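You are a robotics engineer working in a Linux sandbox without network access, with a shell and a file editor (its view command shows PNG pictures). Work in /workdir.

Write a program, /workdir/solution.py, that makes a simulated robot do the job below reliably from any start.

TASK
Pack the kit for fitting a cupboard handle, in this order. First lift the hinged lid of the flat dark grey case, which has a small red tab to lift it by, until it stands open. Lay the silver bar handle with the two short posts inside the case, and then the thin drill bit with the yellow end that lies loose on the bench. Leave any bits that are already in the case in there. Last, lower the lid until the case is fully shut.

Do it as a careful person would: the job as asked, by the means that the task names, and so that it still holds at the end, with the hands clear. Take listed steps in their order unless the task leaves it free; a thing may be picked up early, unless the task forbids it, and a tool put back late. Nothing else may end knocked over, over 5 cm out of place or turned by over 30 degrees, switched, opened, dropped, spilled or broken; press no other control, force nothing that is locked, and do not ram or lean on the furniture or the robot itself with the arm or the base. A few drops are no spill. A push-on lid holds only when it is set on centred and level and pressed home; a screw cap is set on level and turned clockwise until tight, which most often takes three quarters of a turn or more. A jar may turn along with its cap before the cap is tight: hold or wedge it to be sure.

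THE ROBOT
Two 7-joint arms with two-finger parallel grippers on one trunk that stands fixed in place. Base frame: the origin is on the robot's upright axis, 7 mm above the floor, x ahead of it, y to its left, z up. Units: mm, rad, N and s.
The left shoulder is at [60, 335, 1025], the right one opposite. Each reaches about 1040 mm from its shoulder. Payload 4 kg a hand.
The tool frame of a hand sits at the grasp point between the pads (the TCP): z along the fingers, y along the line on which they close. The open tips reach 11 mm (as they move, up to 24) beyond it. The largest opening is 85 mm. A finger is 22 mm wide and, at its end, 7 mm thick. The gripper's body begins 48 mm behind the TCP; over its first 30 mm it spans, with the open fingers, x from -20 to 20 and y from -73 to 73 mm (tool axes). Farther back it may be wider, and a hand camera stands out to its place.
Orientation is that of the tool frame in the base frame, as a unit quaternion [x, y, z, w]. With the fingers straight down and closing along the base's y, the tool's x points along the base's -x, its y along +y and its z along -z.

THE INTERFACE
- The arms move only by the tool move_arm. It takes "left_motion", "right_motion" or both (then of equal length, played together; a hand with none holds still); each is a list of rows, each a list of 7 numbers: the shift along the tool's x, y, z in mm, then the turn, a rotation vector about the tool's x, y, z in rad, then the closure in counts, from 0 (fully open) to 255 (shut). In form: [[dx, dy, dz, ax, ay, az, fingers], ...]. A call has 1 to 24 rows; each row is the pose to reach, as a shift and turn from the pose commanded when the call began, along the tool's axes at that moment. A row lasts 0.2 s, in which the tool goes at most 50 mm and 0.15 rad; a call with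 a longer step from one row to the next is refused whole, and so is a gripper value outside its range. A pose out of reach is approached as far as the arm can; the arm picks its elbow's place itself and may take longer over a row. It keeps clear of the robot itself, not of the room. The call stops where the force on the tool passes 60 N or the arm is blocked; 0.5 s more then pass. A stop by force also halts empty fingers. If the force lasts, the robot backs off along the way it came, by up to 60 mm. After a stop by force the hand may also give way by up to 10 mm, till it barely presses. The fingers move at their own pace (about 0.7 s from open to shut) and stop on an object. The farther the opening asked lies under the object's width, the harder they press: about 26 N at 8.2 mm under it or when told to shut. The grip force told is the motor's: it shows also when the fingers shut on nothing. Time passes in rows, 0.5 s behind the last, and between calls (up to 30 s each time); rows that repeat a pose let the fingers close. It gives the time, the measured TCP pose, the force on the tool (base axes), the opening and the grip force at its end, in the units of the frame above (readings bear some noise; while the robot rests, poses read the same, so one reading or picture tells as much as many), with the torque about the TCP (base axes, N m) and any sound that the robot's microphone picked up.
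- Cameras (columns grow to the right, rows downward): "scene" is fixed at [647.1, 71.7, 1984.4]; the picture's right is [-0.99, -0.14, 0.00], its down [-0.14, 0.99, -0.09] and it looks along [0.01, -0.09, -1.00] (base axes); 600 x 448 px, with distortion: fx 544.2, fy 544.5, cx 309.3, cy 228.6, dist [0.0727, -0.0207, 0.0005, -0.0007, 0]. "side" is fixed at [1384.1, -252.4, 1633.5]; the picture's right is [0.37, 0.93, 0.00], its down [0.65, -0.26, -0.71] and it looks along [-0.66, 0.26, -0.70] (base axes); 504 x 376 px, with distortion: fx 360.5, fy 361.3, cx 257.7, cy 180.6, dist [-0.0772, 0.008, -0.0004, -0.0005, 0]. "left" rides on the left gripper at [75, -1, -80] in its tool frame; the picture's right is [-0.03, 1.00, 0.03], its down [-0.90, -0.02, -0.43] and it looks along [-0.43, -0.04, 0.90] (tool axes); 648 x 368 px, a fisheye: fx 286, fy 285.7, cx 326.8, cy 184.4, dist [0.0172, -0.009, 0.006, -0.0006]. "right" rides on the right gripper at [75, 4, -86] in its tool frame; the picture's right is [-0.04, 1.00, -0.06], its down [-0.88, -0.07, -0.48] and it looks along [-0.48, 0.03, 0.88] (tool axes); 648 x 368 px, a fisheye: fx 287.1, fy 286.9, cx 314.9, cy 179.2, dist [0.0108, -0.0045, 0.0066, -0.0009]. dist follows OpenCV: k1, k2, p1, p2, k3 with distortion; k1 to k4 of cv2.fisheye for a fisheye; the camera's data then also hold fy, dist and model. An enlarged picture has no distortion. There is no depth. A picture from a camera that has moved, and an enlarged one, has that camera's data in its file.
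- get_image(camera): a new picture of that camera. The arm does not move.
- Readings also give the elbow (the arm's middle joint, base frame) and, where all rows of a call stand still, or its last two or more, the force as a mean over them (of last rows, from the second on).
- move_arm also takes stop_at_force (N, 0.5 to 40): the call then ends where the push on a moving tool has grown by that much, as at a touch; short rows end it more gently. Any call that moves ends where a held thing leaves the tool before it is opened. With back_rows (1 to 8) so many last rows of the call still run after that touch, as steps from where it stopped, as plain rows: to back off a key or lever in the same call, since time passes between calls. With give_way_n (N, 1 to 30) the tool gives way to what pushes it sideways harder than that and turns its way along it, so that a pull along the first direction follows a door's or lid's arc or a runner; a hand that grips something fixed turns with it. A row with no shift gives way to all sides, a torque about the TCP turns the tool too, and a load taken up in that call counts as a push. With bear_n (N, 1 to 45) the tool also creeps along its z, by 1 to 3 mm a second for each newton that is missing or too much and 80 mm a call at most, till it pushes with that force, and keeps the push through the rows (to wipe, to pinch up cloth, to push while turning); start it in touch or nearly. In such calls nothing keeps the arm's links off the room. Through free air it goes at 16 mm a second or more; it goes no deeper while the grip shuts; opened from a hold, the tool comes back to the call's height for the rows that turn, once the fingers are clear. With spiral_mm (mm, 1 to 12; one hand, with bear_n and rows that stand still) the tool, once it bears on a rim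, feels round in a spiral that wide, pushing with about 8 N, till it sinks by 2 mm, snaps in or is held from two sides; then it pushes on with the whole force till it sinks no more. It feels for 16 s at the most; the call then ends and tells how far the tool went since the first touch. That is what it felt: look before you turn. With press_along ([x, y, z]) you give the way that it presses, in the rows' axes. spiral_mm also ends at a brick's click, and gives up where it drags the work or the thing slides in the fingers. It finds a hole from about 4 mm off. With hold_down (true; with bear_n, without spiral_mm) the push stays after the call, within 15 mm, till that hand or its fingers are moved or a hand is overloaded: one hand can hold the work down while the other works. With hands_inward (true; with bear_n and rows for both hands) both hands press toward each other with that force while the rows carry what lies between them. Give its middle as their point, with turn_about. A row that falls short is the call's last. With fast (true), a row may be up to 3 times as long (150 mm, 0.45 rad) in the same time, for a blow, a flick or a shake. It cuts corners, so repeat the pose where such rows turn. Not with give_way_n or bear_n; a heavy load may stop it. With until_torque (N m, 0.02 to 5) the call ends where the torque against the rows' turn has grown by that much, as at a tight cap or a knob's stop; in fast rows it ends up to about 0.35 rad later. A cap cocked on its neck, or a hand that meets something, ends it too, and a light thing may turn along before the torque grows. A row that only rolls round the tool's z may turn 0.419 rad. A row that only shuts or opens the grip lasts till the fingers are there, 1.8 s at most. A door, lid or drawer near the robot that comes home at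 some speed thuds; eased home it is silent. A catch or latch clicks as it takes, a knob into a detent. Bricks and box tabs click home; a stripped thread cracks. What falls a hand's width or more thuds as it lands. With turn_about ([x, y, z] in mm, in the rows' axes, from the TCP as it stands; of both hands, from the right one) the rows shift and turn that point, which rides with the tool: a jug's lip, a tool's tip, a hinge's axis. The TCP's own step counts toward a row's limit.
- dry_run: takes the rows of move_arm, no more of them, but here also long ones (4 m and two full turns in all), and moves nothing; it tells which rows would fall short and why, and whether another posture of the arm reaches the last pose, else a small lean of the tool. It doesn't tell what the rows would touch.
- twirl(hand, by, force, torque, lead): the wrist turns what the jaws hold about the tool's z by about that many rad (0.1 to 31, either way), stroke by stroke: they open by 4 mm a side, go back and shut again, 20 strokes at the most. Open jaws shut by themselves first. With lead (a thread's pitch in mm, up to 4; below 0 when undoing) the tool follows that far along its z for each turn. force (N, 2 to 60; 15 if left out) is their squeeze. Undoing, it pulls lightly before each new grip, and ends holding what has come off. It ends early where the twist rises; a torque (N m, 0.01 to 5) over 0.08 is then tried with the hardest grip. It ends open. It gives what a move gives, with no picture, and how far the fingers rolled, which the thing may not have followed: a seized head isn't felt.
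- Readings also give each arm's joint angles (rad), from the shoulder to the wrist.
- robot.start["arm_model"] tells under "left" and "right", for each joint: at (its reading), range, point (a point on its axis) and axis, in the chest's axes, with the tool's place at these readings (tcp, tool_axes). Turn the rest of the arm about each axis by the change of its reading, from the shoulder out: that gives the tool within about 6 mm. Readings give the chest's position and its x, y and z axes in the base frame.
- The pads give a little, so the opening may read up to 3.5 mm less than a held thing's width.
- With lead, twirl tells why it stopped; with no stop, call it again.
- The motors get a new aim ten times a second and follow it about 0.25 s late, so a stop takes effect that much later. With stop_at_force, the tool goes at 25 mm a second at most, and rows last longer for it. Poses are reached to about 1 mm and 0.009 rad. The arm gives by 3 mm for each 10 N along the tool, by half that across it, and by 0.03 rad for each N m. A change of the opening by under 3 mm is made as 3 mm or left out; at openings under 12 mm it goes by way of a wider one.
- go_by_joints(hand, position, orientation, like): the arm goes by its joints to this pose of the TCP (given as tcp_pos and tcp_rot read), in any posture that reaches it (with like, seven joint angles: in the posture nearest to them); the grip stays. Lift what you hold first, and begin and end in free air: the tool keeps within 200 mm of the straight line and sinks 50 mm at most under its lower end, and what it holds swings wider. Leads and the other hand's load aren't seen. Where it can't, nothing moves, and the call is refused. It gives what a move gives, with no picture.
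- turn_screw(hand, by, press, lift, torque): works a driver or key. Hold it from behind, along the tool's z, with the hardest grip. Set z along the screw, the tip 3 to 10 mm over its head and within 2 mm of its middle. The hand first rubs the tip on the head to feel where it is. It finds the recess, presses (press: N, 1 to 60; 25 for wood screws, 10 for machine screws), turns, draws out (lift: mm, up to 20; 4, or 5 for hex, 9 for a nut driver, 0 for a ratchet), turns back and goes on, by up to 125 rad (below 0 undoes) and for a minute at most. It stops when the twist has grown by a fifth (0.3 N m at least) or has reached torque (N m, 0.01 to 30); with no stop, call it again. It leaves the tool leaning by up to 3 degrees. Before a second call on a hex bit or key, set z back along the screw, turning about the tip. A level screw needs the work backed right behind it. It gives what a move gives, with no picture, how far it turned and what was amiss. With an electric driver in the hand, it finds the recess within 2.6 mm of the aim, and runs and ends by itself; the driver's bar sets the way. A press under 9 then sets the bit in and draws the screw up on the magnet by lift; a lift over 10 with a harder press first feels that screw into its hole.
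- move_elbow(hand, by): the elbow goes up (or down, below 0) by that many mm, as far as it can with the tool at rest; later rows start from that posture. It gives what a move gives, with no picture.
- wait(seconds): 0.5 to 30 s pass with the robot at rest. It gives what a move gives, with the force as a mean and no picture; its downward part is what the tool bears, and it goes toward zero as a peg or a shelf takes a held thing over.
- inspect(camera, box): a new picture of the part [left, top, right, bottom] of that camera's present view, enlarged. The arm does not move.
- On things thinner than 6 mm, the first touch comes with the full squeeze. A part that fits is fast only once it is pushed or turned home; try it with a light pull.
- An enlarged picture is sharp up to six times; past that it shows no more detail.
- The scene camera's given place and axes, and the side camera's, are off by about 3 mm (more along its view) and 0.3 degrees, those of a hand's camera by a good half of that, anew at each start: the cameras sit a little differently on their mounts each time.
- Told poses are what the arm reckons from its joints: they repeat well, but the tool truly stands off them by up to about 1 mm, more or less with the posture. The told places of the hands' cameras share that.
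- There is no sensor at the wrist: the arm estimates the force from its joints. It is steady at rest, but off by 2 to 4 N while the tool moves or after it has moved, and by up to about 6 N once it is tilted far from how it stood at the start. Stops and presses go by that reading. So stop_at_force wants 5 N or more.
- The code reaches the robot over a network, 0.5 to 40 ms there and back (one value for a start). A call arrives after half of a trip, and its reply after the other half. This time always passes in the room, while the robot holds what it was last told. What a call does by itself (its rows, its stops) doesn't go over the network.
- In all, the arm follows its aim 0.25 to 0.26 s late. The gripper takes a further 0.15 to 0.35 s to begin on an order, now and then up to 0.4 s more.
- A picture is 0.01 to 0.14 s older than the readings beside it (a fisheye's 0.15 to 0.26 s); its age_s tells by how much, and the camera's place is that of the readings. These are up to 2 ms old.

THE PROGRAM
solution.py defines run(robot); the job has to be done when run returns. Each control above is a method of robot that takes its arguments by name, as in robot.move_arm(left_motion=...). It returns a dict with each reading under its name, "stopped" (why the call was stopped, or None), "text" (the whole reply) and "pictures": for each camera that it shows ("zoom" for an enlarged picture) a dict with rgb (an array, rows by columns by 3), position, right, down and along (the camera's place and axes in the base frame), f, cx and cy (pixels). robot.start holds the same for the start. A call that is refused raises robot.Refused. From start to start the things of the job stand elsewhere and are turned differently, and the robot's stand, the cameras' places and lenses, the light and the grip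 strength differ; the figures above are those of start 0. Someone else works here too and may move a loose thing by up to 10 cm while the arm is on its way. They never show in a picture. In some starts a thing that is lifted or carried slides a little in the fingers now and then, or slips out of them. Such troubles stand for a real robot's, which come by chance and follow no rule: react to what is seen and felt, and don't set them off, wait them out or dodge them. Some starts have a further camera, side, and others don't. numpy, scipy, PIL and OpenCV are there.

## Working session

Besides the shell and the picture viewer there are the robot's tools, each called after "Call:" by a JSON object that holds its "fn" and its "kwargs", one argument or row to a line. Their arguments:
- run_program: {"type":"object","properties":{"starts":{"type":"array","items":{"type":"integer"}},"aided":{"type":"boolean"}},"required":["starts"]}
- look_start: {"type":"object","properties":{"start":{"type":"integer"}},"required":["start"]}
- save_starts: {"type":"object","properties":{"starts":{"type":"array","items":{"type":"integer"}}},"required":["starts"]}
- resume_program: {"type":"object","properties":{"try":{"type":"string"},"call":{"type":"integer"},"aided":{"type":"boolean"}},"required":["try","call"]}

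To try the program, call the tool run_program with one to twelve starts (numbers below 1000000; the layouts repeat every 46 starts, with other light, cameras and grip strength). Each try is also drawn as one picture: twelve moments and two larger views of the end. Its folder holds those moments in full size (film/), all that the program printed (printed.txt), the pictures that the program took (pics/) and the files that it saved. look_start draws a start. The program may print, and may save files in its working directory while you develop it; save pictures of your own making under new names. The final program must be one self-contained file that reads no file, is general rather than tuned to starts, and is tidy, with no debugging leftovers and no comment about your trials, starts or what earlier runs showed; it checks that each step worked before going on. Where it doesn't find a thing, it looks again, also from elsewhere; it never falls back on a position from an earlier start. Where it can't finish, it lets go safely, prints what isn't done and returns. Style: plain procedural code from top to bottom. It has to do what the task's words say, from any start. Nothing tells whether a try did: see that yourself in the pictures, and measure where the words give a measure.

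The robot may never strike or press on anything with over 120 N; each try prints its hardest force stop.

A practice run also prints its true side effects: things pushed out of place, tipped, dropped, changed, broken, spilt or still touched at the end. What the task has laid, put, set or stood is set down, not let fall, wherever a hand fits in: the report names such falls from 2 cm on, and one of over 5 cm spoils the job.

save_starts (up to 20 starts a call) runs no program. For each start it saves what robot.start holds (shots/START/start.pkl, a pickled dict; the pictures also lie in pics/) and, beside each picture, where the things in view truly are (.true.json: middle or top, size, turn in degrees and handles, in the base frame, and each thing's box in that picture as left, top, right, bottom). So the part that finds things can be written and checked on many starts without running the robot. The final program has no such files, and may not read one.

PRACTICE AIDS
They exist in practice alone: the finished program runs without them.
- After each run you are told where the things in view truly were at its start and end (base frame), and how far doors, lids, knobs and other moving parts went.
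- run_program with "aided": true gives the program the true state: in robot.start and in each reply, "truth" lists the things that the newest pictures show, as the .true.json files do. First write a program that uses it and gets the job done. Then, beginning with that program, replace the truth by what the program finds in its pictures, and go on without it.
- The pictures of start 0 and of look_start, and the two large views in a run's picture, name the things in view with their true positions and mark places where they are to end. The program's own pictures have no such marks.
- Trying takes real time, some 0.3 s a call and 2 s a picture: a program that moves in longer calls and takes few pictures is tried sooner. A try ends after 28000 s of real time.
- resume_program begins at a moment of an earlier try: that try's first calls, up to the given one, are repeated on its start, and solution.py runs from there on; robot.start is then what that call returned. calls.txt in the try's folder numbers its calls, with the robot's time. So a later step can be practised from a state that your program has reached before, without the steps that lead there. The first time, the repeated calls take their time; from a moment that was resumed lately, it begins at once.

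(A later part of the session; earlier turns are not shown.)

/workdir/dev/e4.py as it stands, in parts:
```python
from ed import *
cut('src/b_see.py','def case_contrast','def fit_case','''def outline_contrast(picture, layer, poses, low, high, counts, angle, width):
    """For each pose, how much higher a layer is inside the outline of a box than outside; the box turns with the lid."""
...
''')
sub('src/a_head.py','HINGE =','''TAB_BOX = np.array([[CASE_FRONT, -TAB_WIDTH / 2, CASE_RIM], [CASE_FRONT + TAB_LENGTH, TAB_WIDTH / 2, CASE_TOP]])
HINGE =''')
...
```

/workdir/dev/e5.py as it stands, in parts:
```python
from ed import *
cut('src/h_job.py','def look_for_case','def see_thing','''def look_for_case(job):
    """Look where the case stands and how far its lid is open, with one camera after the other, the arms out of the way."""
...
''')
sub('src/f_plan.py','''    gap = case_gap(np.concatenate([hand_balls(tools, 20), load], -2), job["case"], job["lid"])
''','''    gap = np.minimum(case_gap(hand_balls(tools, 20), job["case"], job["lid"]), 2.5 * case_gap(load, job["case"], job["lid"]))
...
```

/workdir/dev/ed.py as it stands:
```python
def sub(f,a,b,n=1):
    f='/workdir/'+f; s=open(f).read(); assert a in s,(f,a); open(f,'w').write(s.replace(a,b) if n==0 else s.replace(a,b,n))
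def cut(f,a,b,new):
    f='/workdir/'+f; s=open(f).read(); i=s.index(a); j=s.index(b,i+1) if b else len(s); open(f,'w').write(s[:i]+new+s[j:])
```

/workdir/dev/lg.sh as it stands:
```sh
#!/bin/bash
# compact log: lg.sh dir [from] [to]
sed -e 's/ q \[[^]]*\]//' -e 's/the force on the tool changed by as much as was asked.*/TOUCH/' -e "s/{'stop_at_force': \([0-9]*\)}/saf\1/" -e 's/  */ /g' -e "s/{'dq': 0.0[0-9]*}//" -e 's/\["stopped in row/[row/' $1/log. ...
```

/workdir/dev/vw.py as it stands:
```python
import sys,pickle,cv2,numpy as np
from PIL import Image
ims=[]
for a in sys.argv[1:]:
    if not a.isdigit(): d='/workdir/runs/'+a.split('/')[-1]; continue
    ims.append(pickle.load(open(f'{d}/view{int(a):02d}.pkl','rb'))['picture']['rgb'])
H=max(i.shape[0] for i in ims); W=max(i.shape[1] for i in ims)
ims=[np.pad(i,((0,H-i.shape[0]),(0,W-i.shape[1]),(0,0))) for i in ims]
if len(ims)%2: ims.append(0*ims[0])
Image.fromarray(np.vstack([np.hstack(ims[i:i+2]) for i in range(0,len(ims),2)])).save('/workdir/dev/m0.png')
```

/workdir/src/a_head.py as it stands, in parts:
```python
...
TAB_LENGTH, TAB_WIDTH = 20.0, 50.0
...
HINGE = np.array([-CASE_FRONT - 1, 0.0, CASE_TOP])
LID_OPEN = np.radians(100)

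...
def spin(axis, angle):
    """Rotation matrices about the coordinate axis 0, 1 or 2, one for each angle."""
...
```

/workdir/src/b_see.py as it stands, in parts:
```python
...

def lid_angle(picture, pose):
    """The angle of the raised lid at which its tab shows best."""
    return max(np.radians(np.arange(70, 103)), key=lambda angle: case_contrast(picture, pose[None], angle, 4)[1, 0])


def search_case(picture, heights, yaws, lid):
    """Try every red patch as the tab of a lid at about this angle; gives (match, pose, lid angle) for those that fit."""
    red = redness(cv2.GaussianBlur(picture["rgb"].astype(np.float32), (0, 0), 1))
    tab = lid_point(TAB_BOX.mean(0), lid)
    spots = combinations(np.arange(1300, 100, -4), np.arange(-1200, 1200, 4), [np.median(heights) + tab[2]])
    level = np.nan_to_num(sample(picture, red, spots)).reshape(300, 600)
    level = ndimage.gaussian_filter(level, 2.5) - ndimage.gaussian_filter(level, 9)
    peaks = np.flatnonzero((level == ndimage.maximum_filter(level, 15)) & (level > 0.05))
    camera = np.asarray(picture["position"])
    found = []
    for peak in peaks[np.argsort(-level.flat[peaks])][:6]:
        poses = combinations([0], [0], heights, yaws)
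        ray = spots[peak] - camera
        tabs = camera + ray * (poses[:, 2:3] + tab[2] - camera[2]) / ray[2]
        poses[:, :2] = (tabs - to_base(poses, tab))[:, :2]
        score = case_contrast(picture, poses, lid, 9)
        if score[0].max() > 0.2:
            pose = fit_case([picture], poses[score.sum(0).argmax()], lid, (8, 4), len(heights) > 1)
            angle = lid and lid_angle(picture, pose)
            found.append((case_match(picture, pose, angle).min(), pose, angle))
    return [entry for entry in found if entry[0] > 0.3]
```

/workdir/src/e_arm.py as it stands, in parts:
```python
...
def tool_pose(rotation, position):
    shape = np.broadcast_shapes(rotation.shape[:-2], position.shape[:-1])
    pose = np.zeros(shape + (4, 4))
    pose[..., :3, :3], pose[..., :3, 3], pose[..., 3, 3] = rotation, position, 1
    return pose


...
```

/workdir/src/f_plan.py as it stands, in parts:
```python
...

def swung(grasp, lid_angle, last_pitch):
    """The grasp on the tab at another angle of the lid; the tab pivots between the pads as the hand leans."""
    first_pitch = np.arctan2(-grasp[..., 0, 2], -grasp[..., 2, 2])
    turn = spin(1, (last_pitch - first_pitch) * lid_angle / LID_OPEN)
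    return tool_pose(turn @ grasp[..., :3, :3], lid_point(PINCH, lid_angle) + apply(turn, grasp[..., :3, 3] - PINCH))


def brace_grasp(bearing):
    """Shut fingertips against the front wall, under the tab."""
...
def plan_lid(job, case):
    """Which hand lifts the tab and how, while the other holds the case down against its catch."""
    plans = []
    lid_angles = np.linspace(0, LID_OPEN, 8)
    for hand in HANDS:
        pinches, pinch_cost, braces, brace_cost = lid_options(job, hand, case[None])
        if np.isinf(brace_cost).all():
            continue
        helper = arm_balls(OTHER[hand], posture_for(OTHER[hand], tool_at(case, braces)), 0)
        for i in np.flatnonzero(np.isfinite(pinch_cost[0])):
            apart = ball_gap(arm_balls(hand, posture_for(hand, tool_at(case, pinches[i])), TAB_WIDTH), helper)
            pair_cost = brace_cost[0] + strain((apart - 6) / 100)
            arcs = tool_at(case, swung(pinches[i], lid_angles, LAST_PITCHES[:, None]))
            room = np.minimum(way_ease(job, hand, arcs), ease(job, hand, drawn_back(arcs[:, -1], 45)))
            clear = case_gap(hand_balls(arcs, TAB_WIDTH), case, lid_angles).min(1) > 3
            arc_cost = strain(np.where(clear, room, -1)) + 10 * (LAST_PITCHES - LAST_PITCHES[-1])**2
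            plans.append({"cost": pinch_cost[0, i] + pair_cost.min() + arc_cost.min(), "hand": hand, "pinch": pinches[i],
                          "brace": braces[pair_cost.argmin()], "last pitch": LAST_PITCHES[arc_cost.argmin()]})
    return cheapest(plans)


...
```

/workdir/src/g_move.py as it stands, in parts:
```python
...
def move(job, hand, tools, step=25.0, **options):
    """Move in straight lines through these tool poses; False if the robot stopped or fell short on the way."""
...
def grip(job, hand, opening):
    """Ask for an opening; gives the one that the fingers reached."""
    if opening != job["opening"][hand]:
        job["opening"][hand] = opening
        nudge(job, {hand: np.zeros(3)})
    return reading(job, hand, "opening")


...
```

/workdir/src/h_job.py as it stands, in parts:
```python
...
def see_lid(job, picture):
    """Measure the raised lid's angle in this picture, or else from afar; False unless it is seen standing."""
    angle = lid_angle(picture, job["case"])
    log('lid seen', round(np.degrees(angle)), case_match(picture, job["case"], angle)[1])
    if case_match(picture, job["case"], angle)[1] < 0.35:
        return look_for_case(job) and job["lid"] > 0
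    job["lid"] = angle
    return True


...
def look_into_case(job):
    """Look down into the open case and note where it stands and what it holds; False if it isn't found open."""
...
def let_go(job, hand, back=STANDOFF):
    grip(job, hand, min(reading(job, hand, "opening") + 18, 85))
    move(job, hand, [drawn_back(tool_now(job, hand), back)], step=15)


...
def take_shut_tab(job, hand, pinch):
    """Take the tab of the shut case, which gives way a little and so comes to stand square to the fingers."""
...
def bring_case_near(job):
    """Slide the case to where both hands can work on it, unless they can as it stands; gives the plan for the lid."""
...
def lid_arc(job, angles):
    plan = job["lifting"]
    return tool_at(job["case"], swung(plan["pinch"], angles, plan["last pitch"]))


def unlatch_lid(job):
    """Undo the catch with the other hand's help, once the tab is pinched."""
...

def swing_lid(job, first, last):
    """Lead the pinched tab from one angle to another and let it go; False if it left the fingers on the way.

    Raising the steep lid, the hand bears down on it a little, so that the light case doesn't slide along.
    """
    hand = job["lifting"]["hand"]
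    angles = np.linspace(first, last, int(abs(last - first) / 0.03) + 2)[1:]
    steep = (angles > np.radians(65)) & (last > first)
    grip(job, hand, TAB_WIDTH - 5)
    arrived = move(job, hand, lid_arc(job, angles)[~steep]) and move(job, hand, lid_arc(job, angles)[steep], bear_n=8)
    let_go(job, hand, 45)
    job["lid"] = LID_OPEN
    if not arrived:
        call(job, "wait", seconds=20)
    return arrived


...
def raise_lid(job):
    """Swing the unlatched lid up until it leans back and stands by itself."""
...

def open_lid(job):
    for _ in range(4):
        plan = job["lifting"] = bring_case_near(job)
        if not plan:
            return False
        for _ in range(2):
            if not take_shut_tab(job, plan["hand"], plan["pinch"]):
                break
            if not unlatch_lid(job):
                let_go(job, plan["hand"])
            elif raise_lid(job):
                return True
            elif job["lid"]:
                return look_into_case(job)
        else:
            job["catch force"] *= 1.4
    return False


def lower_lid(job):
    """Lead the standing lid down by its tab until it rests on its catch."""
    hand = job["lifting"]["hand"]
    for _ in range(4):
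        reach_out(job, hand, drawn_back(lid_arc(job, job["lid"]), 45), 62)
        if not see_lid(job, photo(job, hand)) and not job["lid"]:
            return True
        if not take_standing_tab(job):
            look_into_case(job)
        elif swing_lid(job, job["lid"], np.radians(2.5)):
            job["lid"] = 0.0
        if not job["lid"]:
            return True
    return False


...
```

```bash
cd /workdir; python3 dev/sm.py runs/024_* | sed 's/The handle and.*//'; sed -n '/release_catch.*True/,/STEP handle/p' runs/024_start13/log.txt  > /tmp/log.txt; W=170 dev/lg.sh /tmp 1 28
```

```text
11: |OPE slideT relT3 lid88/2.5(0.3) scene relT6 lid99/99.6(1.0) lid99/99.6(0.9) |HAN notran s0.48 scene s0.89 notran s0.61 drawT s0.82 laid1 sh2096 |BIT s0.67 laid5 sh956 |SHU lid99/99.6(1.0) pr3.3 fl-0.0 |BAC slideT fl-0.0 
13: |OPE slideT relT12 lid87/2.6(0.3) scene slideT relT23 lid99/97.9(0.9) lid97/97.9(0.9) |HAN s0.74 laid3 sh2980 |BIT s0.84 laid14 sh984 |SHU lid97/97.9(0.9) pr8.3 fl2.06 |BAC slideT pr2.2 pr2.0 pr2.1 fl1.96 
14: |OPE nowork drawT slideT relT5 lid70/2.6(0.1) scene relT24 lid100/94.9(0.9) lid94/94.9(0.9) lid99/100.0(0.9) lid99/100.0(0.9) |HAN notran s0.42 scene s0.91 notran s0.46 drawT s0.67 laid2 sh2384 |BIT s0.8 laid1 sh1304 |SHU lid99/100.0(0.9) pr4.6 fl0.78 |BAC slideT drawT fl0.28 
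15: |OPE slideT relT2 lid92/2.5(0.3) scene relT15 lid99/95.2(0.9) lid95/95.2(0.9) |HAN notran s0.74 drawT s0.26 scene s0.89 s0.75 laid0 sh2700 |BIT s0.67 laid1 sh948 |SHU lid95/95.2(0.9) pr3.5 fl0.06 |BAC slideT fl0.0 
16: |OPE slideT relT8 lid99/84.3(1.0) lid84/84.3(1.0) lid100/99.5(1.0) lid99/99.5(1.0) |HAN s0.62 laid5 sh2604 |BIT s0.88 laid1 sh1228 |SHU lid100/99.5(1.0) pr5.5 fl0.22 |BAC slideT fl0.09 
18: |OPE slideT relT7 lid100/2.6(0.1) scene relT5 REACH@88 REACH@90 lid93/93.3(0.9) ref ref ref ref REACH@97 ref ref REACH@100 ref REACH@102 ref ref ref REACH@107 ref ref REACH@111 REACH@113 REACH@114 REACH@117 REACH@119 lid92/92.9(0.9) ref ref ref ref ref ref REACH@130 ref REACH@132 ref ref ref REACH@136 ref REACH@138 ref ref REACH@142 REACH@144 REACH@145 REACH@148 REACH@150 lid93/92.7(1.0) lid92/92.7(1.0) |HAN notran s0.72 drawT s0.85 laid5 sh3576 |BIT s0.84 laid9 sh908 |SHU ref ref ref ref REACH@203 ref REACH@205 lid92/92.7(0.9) ref ref ref ref REACH@213 ref ref REACH@216 ref REACH@218 ref ref ref REACH@222 ref REACH@224 ref ref REACH@227 ref REACH@229 REACH@230 REACH@231 REACH@235 !take_standing_tab ref ref ref ref REACH@246 lid92/92.7(1.0) ref ref ref ref REACH@254 ref REACH@256 ref ref ref REACH@260 ref REACH@262 ref ref ref REACH@267 REACH@268 REACH@269 REACH@272 REACH@274 ref ref ref ref ref REACH@283 ref ref ref REACH@288 ref REACH@290 lid89/92.0(0.9) ref ref ref ref ref REACH@300 ref ref ref REACH@305 REACH@306 REACH@308 REACH@312 !take_standing_tab ref ref ref ref REACH@323 lid101/2.6(0.1) scene pr5.6 fl-0.0 |BAC slideT fl-0.1 
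24: |OPE slideT relT10 lid100/2.6(0.1) scene relT4 lid100/98.4(0.9) lid98/98.4(0.9) |HAN s0.75 SLIP@104 !carry_into_case s0.76 s0.84 laid5 sh2652 |BIT s0.84 laid4 sh892 |SHU lid98/98.4(0.9) pr6.1 fl0.04 |BAC slideT fl-0.1 
5: |OPE slideT relT7 lid86/2.6(0.4) !take_standing_tab lid81/2.6(0.4) !take_standing_tab lid79/2.6(0.4) !take_standing_tab lid78/2.6(0.4) scene !look_into_case relT0 lid99/100.0(1.0) lid99/100.0(1.0) |HAN s0.77 SLIP@139 !carry_into_case s0.84 s0.84 SLIP@151 !carry_into_case s0.86 s0.86 laid4 sh2512 |BIT s0.88 laid2 sh1328 |SHU lid99/100.0(1.0) pr5.8 fl-0.2 |BAC slideT fl-0.0 
release_catch ['left'] -> True case [556.8 137.4 849.2 -96.4] real 598
 94 move r n8 t216 [539.4 -17.8 916.4] F [-4.9 -2.3 1.6] w 0.0 33.3 
 95 go_b r n0 t224 [ 300. -303.6 1166.3] F [-0.1 1. 0.2] w 0.0 33.1  
 96 move l n1 t225 [547. 48.3 924.3] F [-0.1 2.7 -3.2] w 50.1 25.6 
 97 move l n24 t230 [ 551.9 92.9 1026.6] F [ 1.3 1.4 -2. ] w 49.6 24.5 
 98 move l n10 t233 [ 556. 131.8 1058.1] F [ 1.4 -0.6 1.6] w 50.1 22.8 
 99 move l n21 t238 [ 567.3 232.8 1054. ] F [-0.3 -1.3 5.1] w 50.1 24.1 {'bear_n': 8} 
 100 move l n1 t240 [ 567.3 233.5 1054.4] F [-2.1 1.5 -0.3] w 68.0 0.1 
 101 move l n3 t241 [ 570.2 258.7 1088.6] F [ 2. 1.1 -1.7] w 68.0 0.1 
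 PIC 13 left T case [569. 250. 852. -96.] lid 2.6 H [ 657.2 -224.1 852. 163. ] B [546.4 -36.9 852. -73. ]
lid seen 87 0.2990979
 103 go_b l n0 t247 [ 300.9 320. 1165.9] F [1.2 0.7 2.1] w 68.0 0.1  
 PIC 14 scene T case [569. 250. 852. -96.] lid 2.6 H [ 657.2 -224.1 852. 163. ] B [546.4 -36.9 852. -73. ]
look_for_case [] -> True case [569. 247.8 849.2 -96.8] real 704
plan_work_place [] {'cost': 8.59, 'hand': 'left', 'pinch': [0.17, 0.0, -0.98], 'way': array([ 545. , 223.8, 849.2, -108.8])} 3.0s
 105 go_b l n0 t256 [559.4 169.2 970.7] F [1.1 1.7 0.7] w 68.0 0.0  
 106 move l n1 t257 [559.3 169.2 970.8] F [1.2 1.5 0.5] w 84.8 0.0 
 PIC 15 left T case [569. 250. 852. -96.] lid 2.6 H [ 657.2 -224.1 852. 163. ] B [546.4 -36.9 852. -73. ]
match [0.4 0.8]
check_case ['left'] -> True case [569.4 241.8 849.2 -96.9] real 725
 108 move l n1 t259 [559.3 169.2 970.7] F [1.2 1.6 0.6] w 61.9 0.2 
 109 move l n2 t260 [558.5 149.9 929.7] F [ 0.1 0.7 -0.7] w 61.9 0.1 
 110 move l n12 t263 [558.8 153.7 901.9] F [1.2 0.7 0.5] w 61.9 0.1 saf12 
 111 move l n1 t264 [558.6 153.7 902.2] F [-1.6 0.4 -0.2] w 49.6 40.7 
take_shut_tab ['left'] -> True case [569.7 243.8 849.2 -96.9] real 740
 112 move l n24 t270 [517.5 137.6 903.2] F [0.5 2. 3.4] w 49.6 40.2 
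 113 move l n1 t271 [515.9 137.1 903.5] F [2.4 2.6 2.7] w 49.6 40.9 
 114 move l n1 t272 [515.3 136.6 902.1] F [0.6 0.5 0.8] w 68.0 0.1 
```

```bash
cd /workdir; for s in 13 14; do grep -B2 "^look_into" runs/024_start$s/log.txt | grep PIC | cut -c1-60; done; sed -n '/^look_for_case/,/STEP handle/p' runs/024_start14/log.txt | awk '/lid seen 70/{f=1} f' | grep -v "move r n1" > /tmp/log.txt; W=130 dev/lg.sh /tmp 8 62
```

```text
  PIC 18 left T case [ 549.  227.  852. -109.] lid 97.9 H [ 
  PIC 20 right T case [ 549.  227.  852. -109.] lid 97.9 H [
  PIC 22 left T case [ 549.  227.  852. -109.] lid 97.9 H [5
  PIC 16 left T case [514. 322. 850. -64.] lid 94.9 H [917. 
  PIC 18 left T case [513. 322. 850. -64.] lid 100.0 H [917.
  PIC 24 left T case [513. 322. 850. -64.] lid 100.0 H [529.
  PIC 26 left T case [513. 322. 850. -64.] lid 100.0 H [529.
match [0.3 0.8]
check_case ['left'] -> True case [521.4 303.7 849.1 -63.7] real 368
 71 move l n1 t150 [532. 267.7 957.5] F [ 0.1 -1.1 0.5] w 62.0 0.1 
 72 move l n3 t151 [556.6 232.5 923.4] F [ 1. 0. -0.5] w 62.0 0.0 
 73 move l n12 t154 [560.7 224.4 900.9] F [0. 0.7 1. ] w 62.0 0.1 saf12 
 74 move l n1 t156 [560.2 224.4 901.1] F [0. 0.4 1.2] w 49.7 25.3 
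take_shut_tab ['left'] -> True case [520.5 305.5 849.1 -63.7] real 383
 75 move l n1 t156 [559.9 224.7 906.2] F [-0.1 1.2 -0.5] w 49.7 25.5 
 76 go_b r n0 t163 [589.1 165.5 916.7] F [-1.7 -0.6 -2. ] w 0.0 19.2  
 77 move r n3 t164 [591.1 165.3 877.1] F [ 0.4 -0.8 0. ] w 0.0 19.6 
lift 0.0 push 0.0 [0. 0. 0.] [0. 0. 0.] [0. 0. 0.]
 79 move l n1 t167 [562. 220.6 906. ] F [0. 0.9 0.5] w 49.7 25.2 
lift -1.2 push 1.2 [ 2.1 -4.2 -0.2] [-2.8 5.3 1.1] [-0.2 -1.4 1.9]
 80 move l n1 t168 [563.7 218. 905.7] F [-2.8 3.1 -0.6] w 49.7 25.4 
lift -0.1 push 2.8 [ 3.8 -6.8 -0.5] [-2.7 5. 0.3] [ 0.8 -2.7 1.4]
 81 move l n1 t168 [565.4 216.4 905.1] F [-4.1 5.8 -0.1] w 49.7 26.0 
lift -0.6 push 5.3 [ 5.5 -8.4 -1.1] [-1.3 3.9 0.4] [ 2.1 -4.9 0.4]
 82 move l n1 t169 [566.4 215. 904.1] F [-6. 9.4 -0.4] w 49.7 25.7 
lift -0.3 push 8.6 [ 6.5 -9.8 -2.1] [-0.4 2.7 -0.4] [ 3.9 -7.7 0.4]
 83 move l n1 t170 [567.5 214.3 904.3] F [-9.5 13.5 -0.8] w 49.7 25.9 
lift 0.1 push 13.8 [ 7.6 -10.5 -1.9] [ 0.5 1.9 -0.3] [ 5.8 -12.5 -0.6]
 84 move l n1 t171 [567.7 214.2 904.5] F [-11.3 16.1 -4.6] w 49.7 26.0 
lift 3.9 push 17.9 [ 7.8 -10.6 -1.7] [ 0.7 1.9 -0.1] [ 8.1 -16. 0.3]
 85 move l n1 t171 [567.2 214.3 905.1] F [-11.8 17.2 -7.2] w 49.7 25.8 
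lift 6.5 push 20.9 [ 7.3 -10.5 -1.1] [0.5 2.3 0.6] [ 11.1 -17.8 2.5]
 86 move l n1 t172 [565.6 215.6 906.2] F [-11.6 17.7 -8.6] w 49.7 26.1 
lift 7.9 push 23.5 [ 5.7 -9.2 0. ] [-1.2 3.5 1.5] [ 13.1 -19.7 4.5]
 87 move l n1 t173 [564.8 217. 907.3] F [-10.5 16.7 -11.6] w 49.7 25.8 
lift 10.9 push 22.3 [ 4.9 -7.8 1.1] [-2.1 5. 2.7] [ 10.3 -19.8 8.2]
 88 move l n1 t174 [564.1 217.2 907.6] F [-10.7 16.1 -14.2] w 49.7 25.4 
lift 13.5 push 19.6 [ 4.2 -7.6 1.4] [-2.8 5.4 3. ] [ 9.9 -17. 10.5]
 89 move l n1 t174 [564.4 217.5 908.8] F [-11.6 17.4 -16.9] w 49.7 25.8 
lift 16.2 push 21.3 [ 4.5 -7.3 2.6] [-2.3 5.3 3.7] [ 10.7 -18.5 13.2]
 90 move l n1 t175 [564.9 217.4 909.4] F [-10.2 18.4 -22.2] w 49.7 26.1 
lift 21.5 push 21.6 [ 5. -7.4 3.2] [-1.9 5.5 4.1] [ 9.1 -19.6 17.6]
 91 move l n1 t176 [565. 216.7 909.6] F [-11.6 21.5 -22. ] w 49.7 25.6 
lift 21.3 push 23.2 [ 5.1 -8.1 3.4] [-1.8 4.9 4.2] [ 8.4 -21.7 20.4]
 92 move l n1 t176 [565.2 216.7 910. ] F [-10.1 22.2 -24.6] w 49.7 26.0 
lift 23.9 push 24.5 [ 5.3 -8.1 3.8] [-1.8 4.8 3.9] [ 8.8 -23. 24.6]
 93 move l n1 t177 [575.3 199.6 931.9] F [-3.8 8.1 -0.6] w 49.7 26.1 
lift -0.1 push 23.8 [ 15.4 -25.2 25.7] [-1.7 6.8 -3.9] [ 11.7 -20.8 18.3]
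 94 move l n6 t179 [560.1 224.2 924.6] F [ 0.3 -2.6 -1.5] w 49.7 25.2 
 94 move r n6 t179 [569.6 206.2 876.5] F [-0.8 -0.5 0.4] w 0.0 19.6 
release_catch ['left'] -> True case [520.5 305.5 849.1 -63.7] real 470
 95 move r n8 t181 [589.9 165. 916.9] F [-0.4 0.8 -1. ] w 0.0 19.0 
 96 go_b r n0 t187 [ 288.3 -253.6 1166.1] F [-0.9 1.2 -0.6] w 0.0 19.3  
 97 move l n1 t188 [560.1 224.9 924. ] F [ 0.1 -1.8 -1.7] w 49.7 25.5 
 98 move l n24 t193 [ 539.1 266.9 1026.4] F [-1.5 0.1 -1.6] w 49.7 24.3 
 99 move l n10 t196 [ 521.7 301.1 1056.2] F [-0.3 -1. -0.9] w 49.7 24.3 
 100 move l n21 t201 [ 478.2 392.4 1077.9] F [ 1.9 -1.6 5.8] w 49.7 25.1 {'bear_n': 8} 
 101 move l n1 t202 [ 478.3 392.6 1078. ] F [ 1.3 -1.8 -0.2] w 68.0 0.1 
 102 move l n4 t204 [ 467.7 410.7 1114. ] F [ 0.4 -0.3 0.3] w 68.0 0.1 
 PIC 15 left T case [514. 322. 850. -64.] lid 94.9 H [917. -49.6 850. 146. ] B [ 696.9 102.3 850. -162. ]
lid seen 100 0.9462174
 104 go_b l n0 t205 [ 447.9 403.7 1174.4] F [-0.1 -0.3 -0.1] w 67.6 0.1  
```

```bash
cd /workdir/dev; python3 vw.py 024_start13 18 22 024_start14 16 26; cd ..; for s in 14 15; do grep "^lift" runs/024_start$s/log.txt | head -12 | cut -c1-90; echo; done
```

```text
lift 0.0 push 0.0 [0. 0. 0.] [0. 0. 0.] [0. 0. 0.]
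lift -1.2 push 6.0 [ 1.9 -1.9  0. ] [-1.3  2.8 -0.6] [ 2.  -5.7  0.7]
lift -1.1 push 11.5 [ 3.4 -2.9 -0.8] [-0.2  1.8 -0.9] [  5.4 -10.2   0. ]
lift -1.5 push 13.4 [ 3.8 -3.2 -1. ] [ 0.1  1.6 -1. ] [  7.8 -11.1   0.2]
lift -0.2 push 19.1 [ 4.4 -3.  -0.2] [ 0.6  1.7 -0.3] [ 10.1 -16.3  -0.2]
lift 0.1 push 20.2 [ 3.7 -1.6  1.4] [-0.2  2.8  1. ] [ 11.7 -16.7   2.2]
lift 2.4 push 19.8 [ 2.3 -0.9  2.4] [-1.5  3.9  2. ] [ 12.  -16.1   2. ]
lift 4.7 push 19.1 [ 1.8 -0.2  3.3] [-1.9  4.7  2.4] [  9.8 -16.5   4.5]
lift -2.8 push 17.3 [ 2.3 -1.1 11.8] [-2.2  3.8 -3.8] [ 12.1 -13.3  -1.3]
lift -0.5 push 17.3 [ 2.  -1.  12.8] [-2.2  4.3 -3.4] [ 11.1 -13.8  -4.5]
lift 0.8 push 17.2 [ 1.9 -0.8 15.4] [-2.5  4.6 -1.6] [ 10.4 -14.   -4.9]
lift 0.0 push 0.0 [0. 0. 0.] [0. 0. 0.] [0. 0. 0.]

lift 0.0 push 0.0 [0. 0. 0.] [0. 0. 0.] [0. 0. 0.]
lift 0.1 push 1.7 [ 1.1 -2.4 -0.5] [-0.2  4.  -0.4] [-0.2 -1.7 -0.4]
lift -0.3 push 6.1 [ 2.  -3.  -0.8] [ 0.8  3.3 -0.6] [-0.7 -6.2  1.4]
lift -2.3 push 11.2 [ 3.4 -4.  -1.3] [ 1.9  2.7 -1.2] [  0.2 -11.2   1.6]
lift -2.0 push 14.4 [ 3.4 -4.7 -1.7] [ 1.7  2.2 -1.3] [  4.4 -14.1   0.9]
lift -0.9 push 17.8 [ 3.3 -4.2 -0.5] [ 1.6  2.5 -0.4] [  5.9 -17.4   0. ]
lift 0.4 push 20.4 [ 3.1 -3.5  1.2] [1.4 3.  0.9] [  6.1 -20.    0.4]
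lift 1.6 push 22.0 [ 2.6 -2.9  1.8] [0.7 3.7 1.7] [  7.6 -21.5   1.5]
lift -2.9 push 16.8 [ 2.1 -2.6  9.7] [ 0.2  4.2 -2.5] [  6.3 -16.4  -3.2]
lift -2.2 push 18.4 [ 1.7 -2.3 10.6] [-0.3  4.6 -1.6] [  8.4 -17.9  -5.2]
lift -1.8 push 17.7 [ 1.6 -2.2 12.2] [-0.7  4.8 -1.2] [  8.  -17.2  -5.1]
lift -2.0 push 18.9 [ 2.  -1.7 15.1] [-0.4  5.1 -0.2] [  6.6 -18.5  -3.2]
```

View /workdir/dev/m0.png

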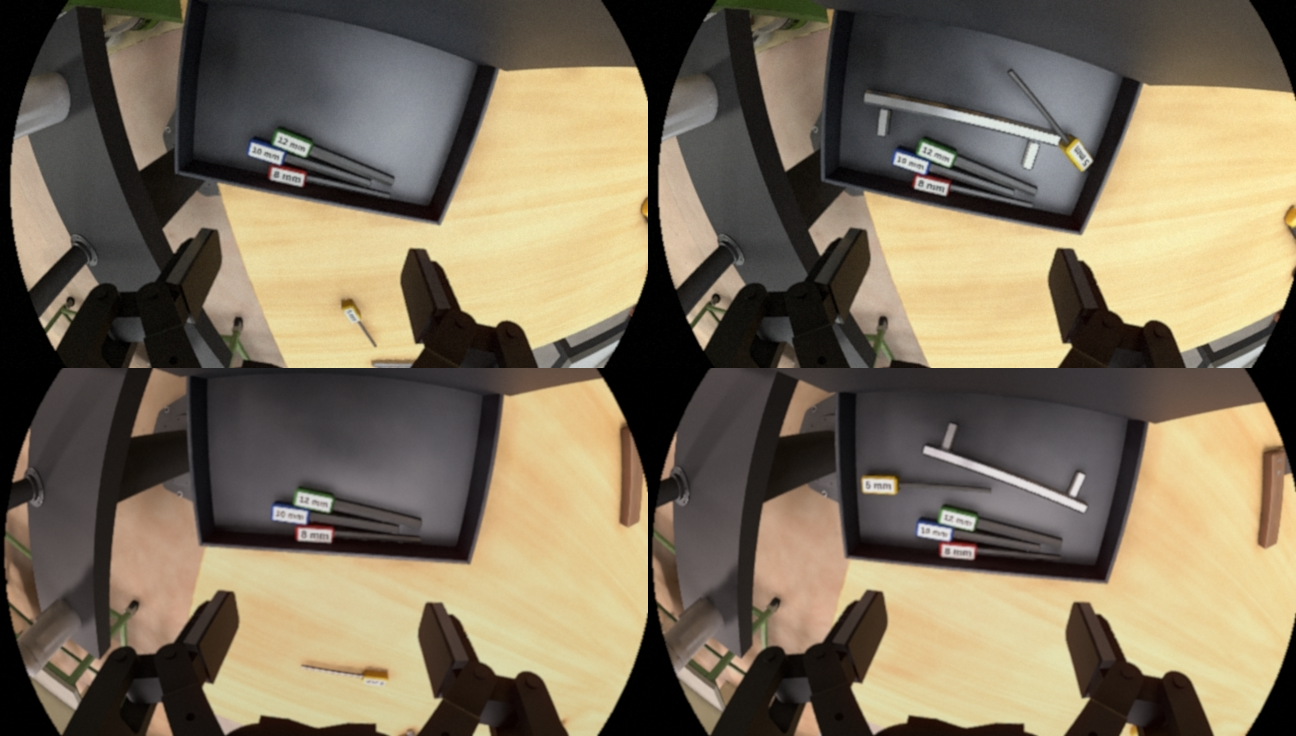

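```bash
cd /workdir/dev; cat > e6.py <<'EOF'
from ed import *
cut('src/h_job.py','def swing_lid','    let_go(job, hand, 45)','''def swing_lid(job, first, last):
    """Lead the pinched tab from one angle to another and let it go; False if it left the fingers on the way."""
    hand = job["lifting"]["hand"]
    grip(job, hand, TAB_WIDTH - 5)
    arrived = move(job, hand, lid_arc(job, np.linspace(first, last, int(abs(last - first) / 0.03) + 2)[1:]))
''')
cut('src/f_plan.py','def swung','    return tool_pose(turn @','''def swung(grasp, lid_angle, last_pitch):
    """The grasp on the tab at another angle of the lid.

    The tab pivots between the pads only until the lid is steep; after that their friction would drag the case along.
    """
    pivot = LID_OPEN + last_pitch - np.arctan2(-grasp[..., 0, 2], -grasp[..., 2, 2])
    turn = spin(1, pivot * np.minimum(lid_angle / LID_STEEP, 1) - lid_angle)
''')
sub('src/a_head.py','LID_OPEN = np.radians(100)','LID_STEEP, LID_OPEN = np.radians([70, 100])')
sub('src/f_plan.py','np.linspace(0, LID_OPEN, 8)','np.linspace(0, LID_OPEN, 11)')
sub('src/h_job.py','angle)[1] < 0.35:','angle)[1] < 0.6:')
cut('src/h_job.py','def open_lid','def lower_lid','''def open_lid(job):
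    """Open the lid; where the catch holds twice, go on from a place at which the arm can lift harder."""
    for _ in range(4):
        plan = job["lifting"] = bring_case_near(job)
        if not plan:
            return False
        for _ in range(2):
            if not take_shut_tab(job, plan["hand"], plan["pinch"]):
                break
            if unlatch_lid(job):
                if raise_lid(job) or job["lid"] and look_into_case(job):
                    return True
                break
            let_go(job, plan["hand"])
        else:
            job["catch force"] *= 1.4
        if job["lid"]:
            return False
    return False


''')
sub('src/b_see.py','def lid_angle(','def measure_lid(')
sub('src/b_see.py','lid and lid_angle(','lid and measure_lid(')
sub('src/h_job.py','angle = lid_angle(','angle = measure_lid(')
EOF
python3 e6.py; ./build.sh dev/tail.py; python3 t.py 0 2 6 15 24 30 42 43
```

```text
1530 solution.py
0 [854, 122] -141 | mv 590,122,-93 c15.1 l 20N | draw300 r 51,-8,90 c4.5 | r 21,92,255 c3.7
2 [770, 91] -68 | mv 530,67,-104 c6.5 l 23N | r 51,-8,90 c6.7 | r -3,96,270 c1.8
6 [647, 54] -21 | mv 599,102,-81 c6.8 l 19N | r 51,-8,90 c6.0 | r -3,96,270 c2.8
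15 [718, 166] -110 | mv 598,70,-86 c6.8 l 18N | draw80 r 51,-8,90 c3.9 | l -3,96,270 c3.2
24 [663, -699] 159 | mv 399,-507,63 c8.6 r 53N | r 51,-8,90 c5.6 | r -3,96,270 c5.4
30 [755, 169] 156 | mv 563,-95,84 c7.7 r 22N | r 51,-8,90 c13.8 HIGH | l -3,96,270 c2.0
42 [822, 1] -39 | mv 582,73,-75 c7.5 l 19N | r 51,-8,90 c3.6 | r -3,96,270 c2.8
43 [901, 109] -50 DRAW | mv 603,117,-86 c16.1 l 19N | draw80 r 51,-8,90 c4.4 | l -3,96,270 c1.9
```

Call:
{"fn": "run_program", "kwargs": {
  "starts": [24,13,14,15,18,19,20,21,22,23,25,26],
  "aided": true
}}

```text
start 24: the program ran to its end; ended at 406 s after 226 calls; force stops 0; side effects: bit case was pushed out of place; picture: runs/025_start24/film.png
truly, at the start (base frame, mm): bit case lid middle [663.0, -699.0, 890.0], turned to -0.0 degrees (shut 0.0, open 100.0); bar handle middle [505.0, -930.0, 856.0], turned -36.0 degrees; bit case top [664.0, -699.0, 854.0], turned -110.0 degrees; drill bit middle [350.0, -758.0, 858.0], turned 178.0 degrees; spray can middle [411.0, 369.0, 1300.0], turned -49.0 degrees; sealant cartridge middle [466.0, 291.0, 907.0], turned -49.0 degrees
truly, at the end (base frame, mm): bit case lid middle [394.0, -683.0, 976.0], turned to 100.0 degrees (shut 0.0, open 100.0); bar handle middle [546.0, -699.0, 881.0], turned 51.0 degrees; bit case top [479.0, -648.0, 854.0], turned 113.0 degrees; drill bit middle [350.0, -758.0, 858.0], turned 178.0 degrees; spray can middle [411.0, 369.0, 1300.0], turned -49.0 degrees; oak stain tin middle [336.0, 479.0, 1250.0], turned -52.0 degrees; sealant cartridge middle [466.0, 291.0, 907.0], turned -49.0 degrees; sealant cartridge middle [391.0, 378.0, 907.0], turned -52.0 degrees; screw box middle [261.0, 601.0, 1230.0],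 turned -52.0 degrees; drill bit middle [427.0, -658.0, 861.0], turned 112.0 degrees; bit case middle [479.0, -648.0, 868.0], turned 113.0 degrees
truly, parts that move: bit case lid turns from 0 (shut) to 100 (open) degrees: -0 at the start, -0 to 100 on the way, 100 at the end
Not done: the handle and the bit aren't in the case, and the lid is still open.

start 13: the program ran to its end; ended at 459 s after 200 calls; force stops 0; side effects: none; picture: runs/025_start13/film.png
truly, at the start (base frame, mm): bit case lid middle [856.0, -9.0, 892.0], turned to -0.0 degrees (shut 0.0, open 100.0); bar handle middle [653.0, -238.0, 858.0], turned 163.0 degrees; bit case top [857.0, -9.0, 856.0], turned -98.0 degrees; drill bit middle [559.0, -64.0, 860.0], turned -72.0 degrees
truly, at the end (base frame, mm): bit case lid middle [859.0, -11.0, 892.0], turned to -0.0 degrees (shut 0.0, open 100.0); bar handle middle [828.0, 0.0, 866.0], turned -97.0 degrees; bit case top [861.0, -11.0, 856.0], turned -98.0 degrees; drill bit middle [855.0, -66.0, 864.0], turned 82.0 degrees; screw box middle [12.0, 595.0, 1239.0], turned -3.0 degrees
truly, parts that move: bit case lid turns from 0 (shut) to 100 (open) degrees: -0 at the start, -0 to 98.6 on the way, -0 at the end
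The handle and the bit are in the case, and the lid is shut.

start 14: the program ran to its end; ended at 373 s after 168 calls; force stops 0; side effects: none; picture: runs/025_start14/film.png
truly, at the start (base frame, mm): bit case lid middle [875.0, 324.0, 890.0], turned to -0.0 degrees (shut 0.0, open 100.0); bar handle middle [910.0, -60.0, 856.0], turned 146.0 degrees; bit case top [875.0, 325.0, 854.0], turned -9.0 degrees; drill bit middle [656.0, 90.0, 858.0], turned -165.0 degrees
truly, at the end (base frame, mm): bit case lid middle [877.0, 324.0, 890.0], turned to -0.0 degrees (shut 0.0, open 100.0); bar handle middle [863.0, 286.0, 860.0], turned -6.0 degrees; bit case top [877.0, 326.0, 854.0], turned -5.0 degrees; drill bit middle [937.0, 319.0, 866.0], turned 128.0 degrees
truly, parts that move: bit case lid turns from 0 (shut) to 100 (open) degrees: -0 at the start, -0 to 95 on the way, -0 at the end
The handle and the bit are in the case, and the lid is shut.

start 15: the program ran to its end; ended at 391 s after 167 calls; force stops 0; side effects: none; picture: runs/025_start15/film.png
truly, at the start (base frame, mm): bit case lid middle [718.0, 166.0, 880.0], turned to -0.0 degrees (shut 0.0, open 100.0); bar handle middle [763.0, -154.0, 846.0], turned 168.0 degrees; bit case top [718.0, 168.0, 844.0], turned -21.0 degrees; drill bit middle [562.0, -180.0, 848.0], turned 137.0 degrees; sealant cartridge middle [67.0, 610.0, 898.0], turned 1.0 degrees
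truly, at the end (base frame, mm): bit case lid middle [718.0, 167.0, 880.0], turned to -0.0 degrees (shut 0.0, open 100.0); bar handle middle [700.0, 132.0, 850.0], turned -21.0 degrees; bit case top [718.0, 169.0, 844.0], turned -20.0 degrees; drill bit middle [766.0, 146.0, 852.0], turned 144.0 degrees
truly, parts that move: bit case lid turns from 0 (shut) to 100 (open) degrees: -0 at the start, -0 to 98.8 on the way, -0 at the end
The handle and the bit are in the case, and the lid is shut.

start 18: the program ran to its end; ended at 342 s after 158 calls; force stops 0; side effects: none; picture: runs/025_start18/film.png
truly, at the start (base frame, mm): bit case lid middle [734.0, 269.0, 896.0], turned to -0.0 degrees (shut 0.0, open 100.0); bar handle middle [817.0, -82.0, 862.0], turned -26.0 degrees; bit case top [733.0, 270.0, 860.0], turned 24.0 degrees; drill bit middle [667.0, -46.0, 864.0], turned -82.0 degrees
truly, at the end (base frame, mm): bit case lid middle [731.0, 273.0, 896.0], turned to -0.0 degrees (shut 0.0, open 100.0); bar handle middle [737.0, 238.0, 870.0], turned 23.0 degrees; bit case top [731.0, 275.0, 860.0], turned 23.0 degrees; drill bit middle [775.0, 297.0, 868.0], turned -157.0 degrees
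truly, parts that move: bit case lid turns from 0 (shut) to 100 (open) degrees: -0 at the start, -0 to 100 on the way, -0 at the end
The handle and the bit are in the case, and the lid is shut.

start 19: the program ran to its end; ended at 320 s after 152 calls; force stops 0; side effects: none; picture: runs/025_start19/film.png
truly, at the start (base frame, mm): bit case lid middle [780.0, 218.0, 891.0], turned to -0.0 degrees (shut 0.0, open 100.0); bar handle middle [743.0, -132.0, 858.0], turned 44.0 degrees; bit case top [781.0, 218.0, 856.0], turned -79.0 degrees; drill bit middle [516.0, -88.0, 860.0], turned -95.0 degrees
truly, at the end (base frame, mm): bit case lid middle [781.0, 218.0, 891.0], turned to -0.0 degrees (shut 0.0, open 100.0); bar handle middle [745.0, 215.0, 866.0], turned -80.0 degrees; bit case top [782.0, 218.0, 856.0], turned -79.0 degrees; drill bit middle [796.0, 168.0, 864.0], turned 101.0 degrees
truly, parts that move: bit case lid turns from 0 (shut) to 100 (open) degrees: -0 at the start, -0 to 100 on the way, -0 at the end
The handle and the bit are in the case, and the lid is shut.

start 20: the program ran to its end; ended at 305 s after 141 calls; force stops 0; side effects: none; picture: runs/025_start20/film.png
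truly, at the start (base frame, mm): bit case lid middle [600.0, 361.0, 891.0], turned to -0.0 degrees (shut 0.0, open 100.0); bar handle middle [625.0, -137.0, 857.0], turned 17.0 degrees; bit case top [599.0, 361.0, 855.0], turned 100.0 degrees; drill bit middle [540.0, 64.0, 859.0], turned 89.0 degrees; bit case middle [599.0, 361.0, 869.0], turned 100.0 degrees
truly, at the end (base frame, mm): bit case lid middle [602.0, 364.0, 891.0], turned to -0.0 degrees (shut 0.0, open 100.0); bar handle middle [640.0, 351.0, 864.0], turned 99.0 degrees; bit case top [600.0, 364.0, 855.0], turned 99.0 degrees; drill bit middle [588.0, 409.0, 863.0], turned -81.0 degrees; bit case middle [600.0, 364.0, 869.0], turned 99.0 degrees
truly, parts that move: bit case lid turns from 0 (shut) to 100 (open) degrees: -0 at the start, -0 to 98.3 on the way, -0 at the end
The handle and the bit are in the case, and the lid is shut.

start 21: the program ran to its end; ended at 331 s after 157 calls; force stops 0; side effects: none; picture: runs/025_start21/film.png
truly, at the start (base frame, mm): bit case lid middle [657.0, 136.0, 885.0], turned to -0.0 degrees (shut 0.0, open 100.0); bar handle middle [713.0, -125.0, 852.0], turned -144.0 degrees; bit case top [656.0, 135.0, 849.0], turned 100.0 degrees; drill bit middle [501.0, -113.0, 853.0], turned -124.0 degrees; bit case middle [656.0, 135.0, 863.0], turned 100.0 degrees
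truly, at the end (base frame, mm): bit case lid middle [657.0, 137.0, 885.0], turned to -0.0 degrees (shut 0.0, open 100.0); bar handle middle [693.0, 139.0, 859.0], turned 99.0 degrees; bit case top [655.0, 137.0, 849.0], turned 99.0 degrees; drill bit middle [643.0, 186.0, 857.0], turned -81.0 degrees
truly, parts that move: bit case lid turns from 0 (shut) to 100 (open) degrees: -0 at the start, -0 to 100 on the way, -0 at the end
The handle and the bit are in the case, and the lid is shut.

start 22: the program ran to its end; ended at 312 s after 141 calls; force stops 0; side effects: none; picture: runs/025_start22/film.png
truly, at the start (base frame, mm): bit case lid middle [779.0, 170.0, 894.0], turned to -0.0 degrees (shut 0.0, open 100.0); bar handle middle [791.0, -134.0, 860.0], turned -15.0 degrees; bit case top [780.0, 170.0, 858.0], turned -84.0 degrees; drill bit middle [611.0, -174.0, 862.0], turned 106.0 degrees
truly, at the end (base frame, mm): bit case lid middle [778.0, 171.0, 894.0], turned to -0.0 degrees (shut 0.0, open 100.0); bar handle middle [740.0, 171.0, 867.0], turned -83.0 degrees; bit case top [779.0, 171.0, 858.0], turned -83.0 degrees; drill bit middle [787.0, 120.0, 866.0], turned 97.0 degrees; screw box middle [-25.0, 596.0, 1241.0], turned 3.0 degrees
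truly, parts that move: bit case lid turns from 0 (shut) to 100 (open) degrees: -0 at the start, -0 to 95.8 on the way, -0 at the end
The handle and the bit are in the case, and the lid is shut.

start 23: the program ran to its end; ended at 345 s after 166 calls; force stops 0; side effects: none; picture: runs/025_start23/film.png
truly, at the start (base frame, mm): bit case lid middle [756.0, 226.0, 886.0], turned to -0.0 degrees (shut 0.0, open 100.0); bar handle middle [668.0, -83.0, 853.0], turned 152.0 degrees; bit case top [757.0, 225.0, 850.0], turned -112.0 degrees; drill bit middle [524.0, -95.0, 854.0], turned -136.0 degrees
truly, at the end (base frame, mm): bit case lid middle [755.0, 226.0, 886.0], turned to -0.0 degrees (shut 0.0, open 100.0); bar handle middle [725.0, 249.0, 860.0], turned -112.0 degrees; bit case top [756.0, 226.0, 850.0], turned -111.0 degrees; drill bit middle [741.0, 175.0, 858.0], turned 69.0 degrees
truly, parts that move: bit case lid turns from 0 (shut) to 100 (open) degrees: -0 at the start, -0 to 98.5 on the way, -0 at the end
The handle and the bit are in the case, and the lid is shut.

start 25: the program ran to its end; ended at 324 s after 156 calls; force stops 0; side effects: none; picture: runs/025_start25/film.png
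truly, at the start (base frame, mm): bit case lid middle [543.0, 354.0, 883.0], turned to -0.0 degrees (shut 0.0, open 100.0); bar handle middle [844.0, -75.0, 849.0], turned -109.0 degrees; bit case top [545.0, 354.0, 847.0], turned -88.0 degrees; drill bit middle [494.0, 167.0, 851.0], turned -179.0 degrees; bit case middle [545.0, 354.0, 861.0], turned -88.0 degrees
truly, at the end (base frame, mm): bit case lid middle [545.0, 356.0, 883.0], turned to -0.0 degrees (shut 0.0, open 100.0); bar handle middle [507.0, 366.0, 856.0], turned -86.0 degrees; bit case top [546.0, 356.0, 847.0], turned -87.0 degrees; drill bit middle [554.0, 308.0, 855.0], turned 94.0 degrees; bit case middle [546.0, 356.0, 861.0], turned -87.0 degrees
truly, parts that move: bit case lid turns from 0 (shut) to 100 (open) degrees: -0 at the start, -0 to 97.3 on the way, -0 at the end
The handle and the bit are in the case, and the lid is shut.

start 26: the program ran to its end; ended at 379 s after 170 calls; force stops 0; side effects: none; picture: runs/025_start26/film.png
truly, at the start (base frame, mm): bit case lid middle [551.0, 269.0, 889.0], turned to -0.0 degrees (shut 0.0, open 100.0); bar handle middle [840.0, -131.0, 855.0], turned -66.0 degrees; bit case top [551.0, 267.0, 853.0], turned 180.0 degrees; drill bit middle [492.0, -135.0, 857.0], turned 124.0 degrees; bit case middle [551.0, 267.0, 867.0], turned 180.0 degrees
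truly, at the end (base frame, mm): bit case lid middle [552.0, 270.0, 889.0], turned to -0.0 degrees (shut 0.0, open 100.0); bar handle middle [565.0, 308.0, 859.0], turned 178.0 degrees; bit case top [552.0, 269.0, 853.0], turned 179.0 degrees; drill bit middle [502.0, 265.0, 861.0], turned -1.0 degrees; bit case middle [552.0, 269.0, 867.0], turned 179.0 degrees
truly, parts that move: bit case lid turns from 0 (shut) to 100 (open) degrees: -0 at the start, -0 to 99.9 on the way, -0 at the end
The handle and the bit are in the case, and the lid is shut.
```

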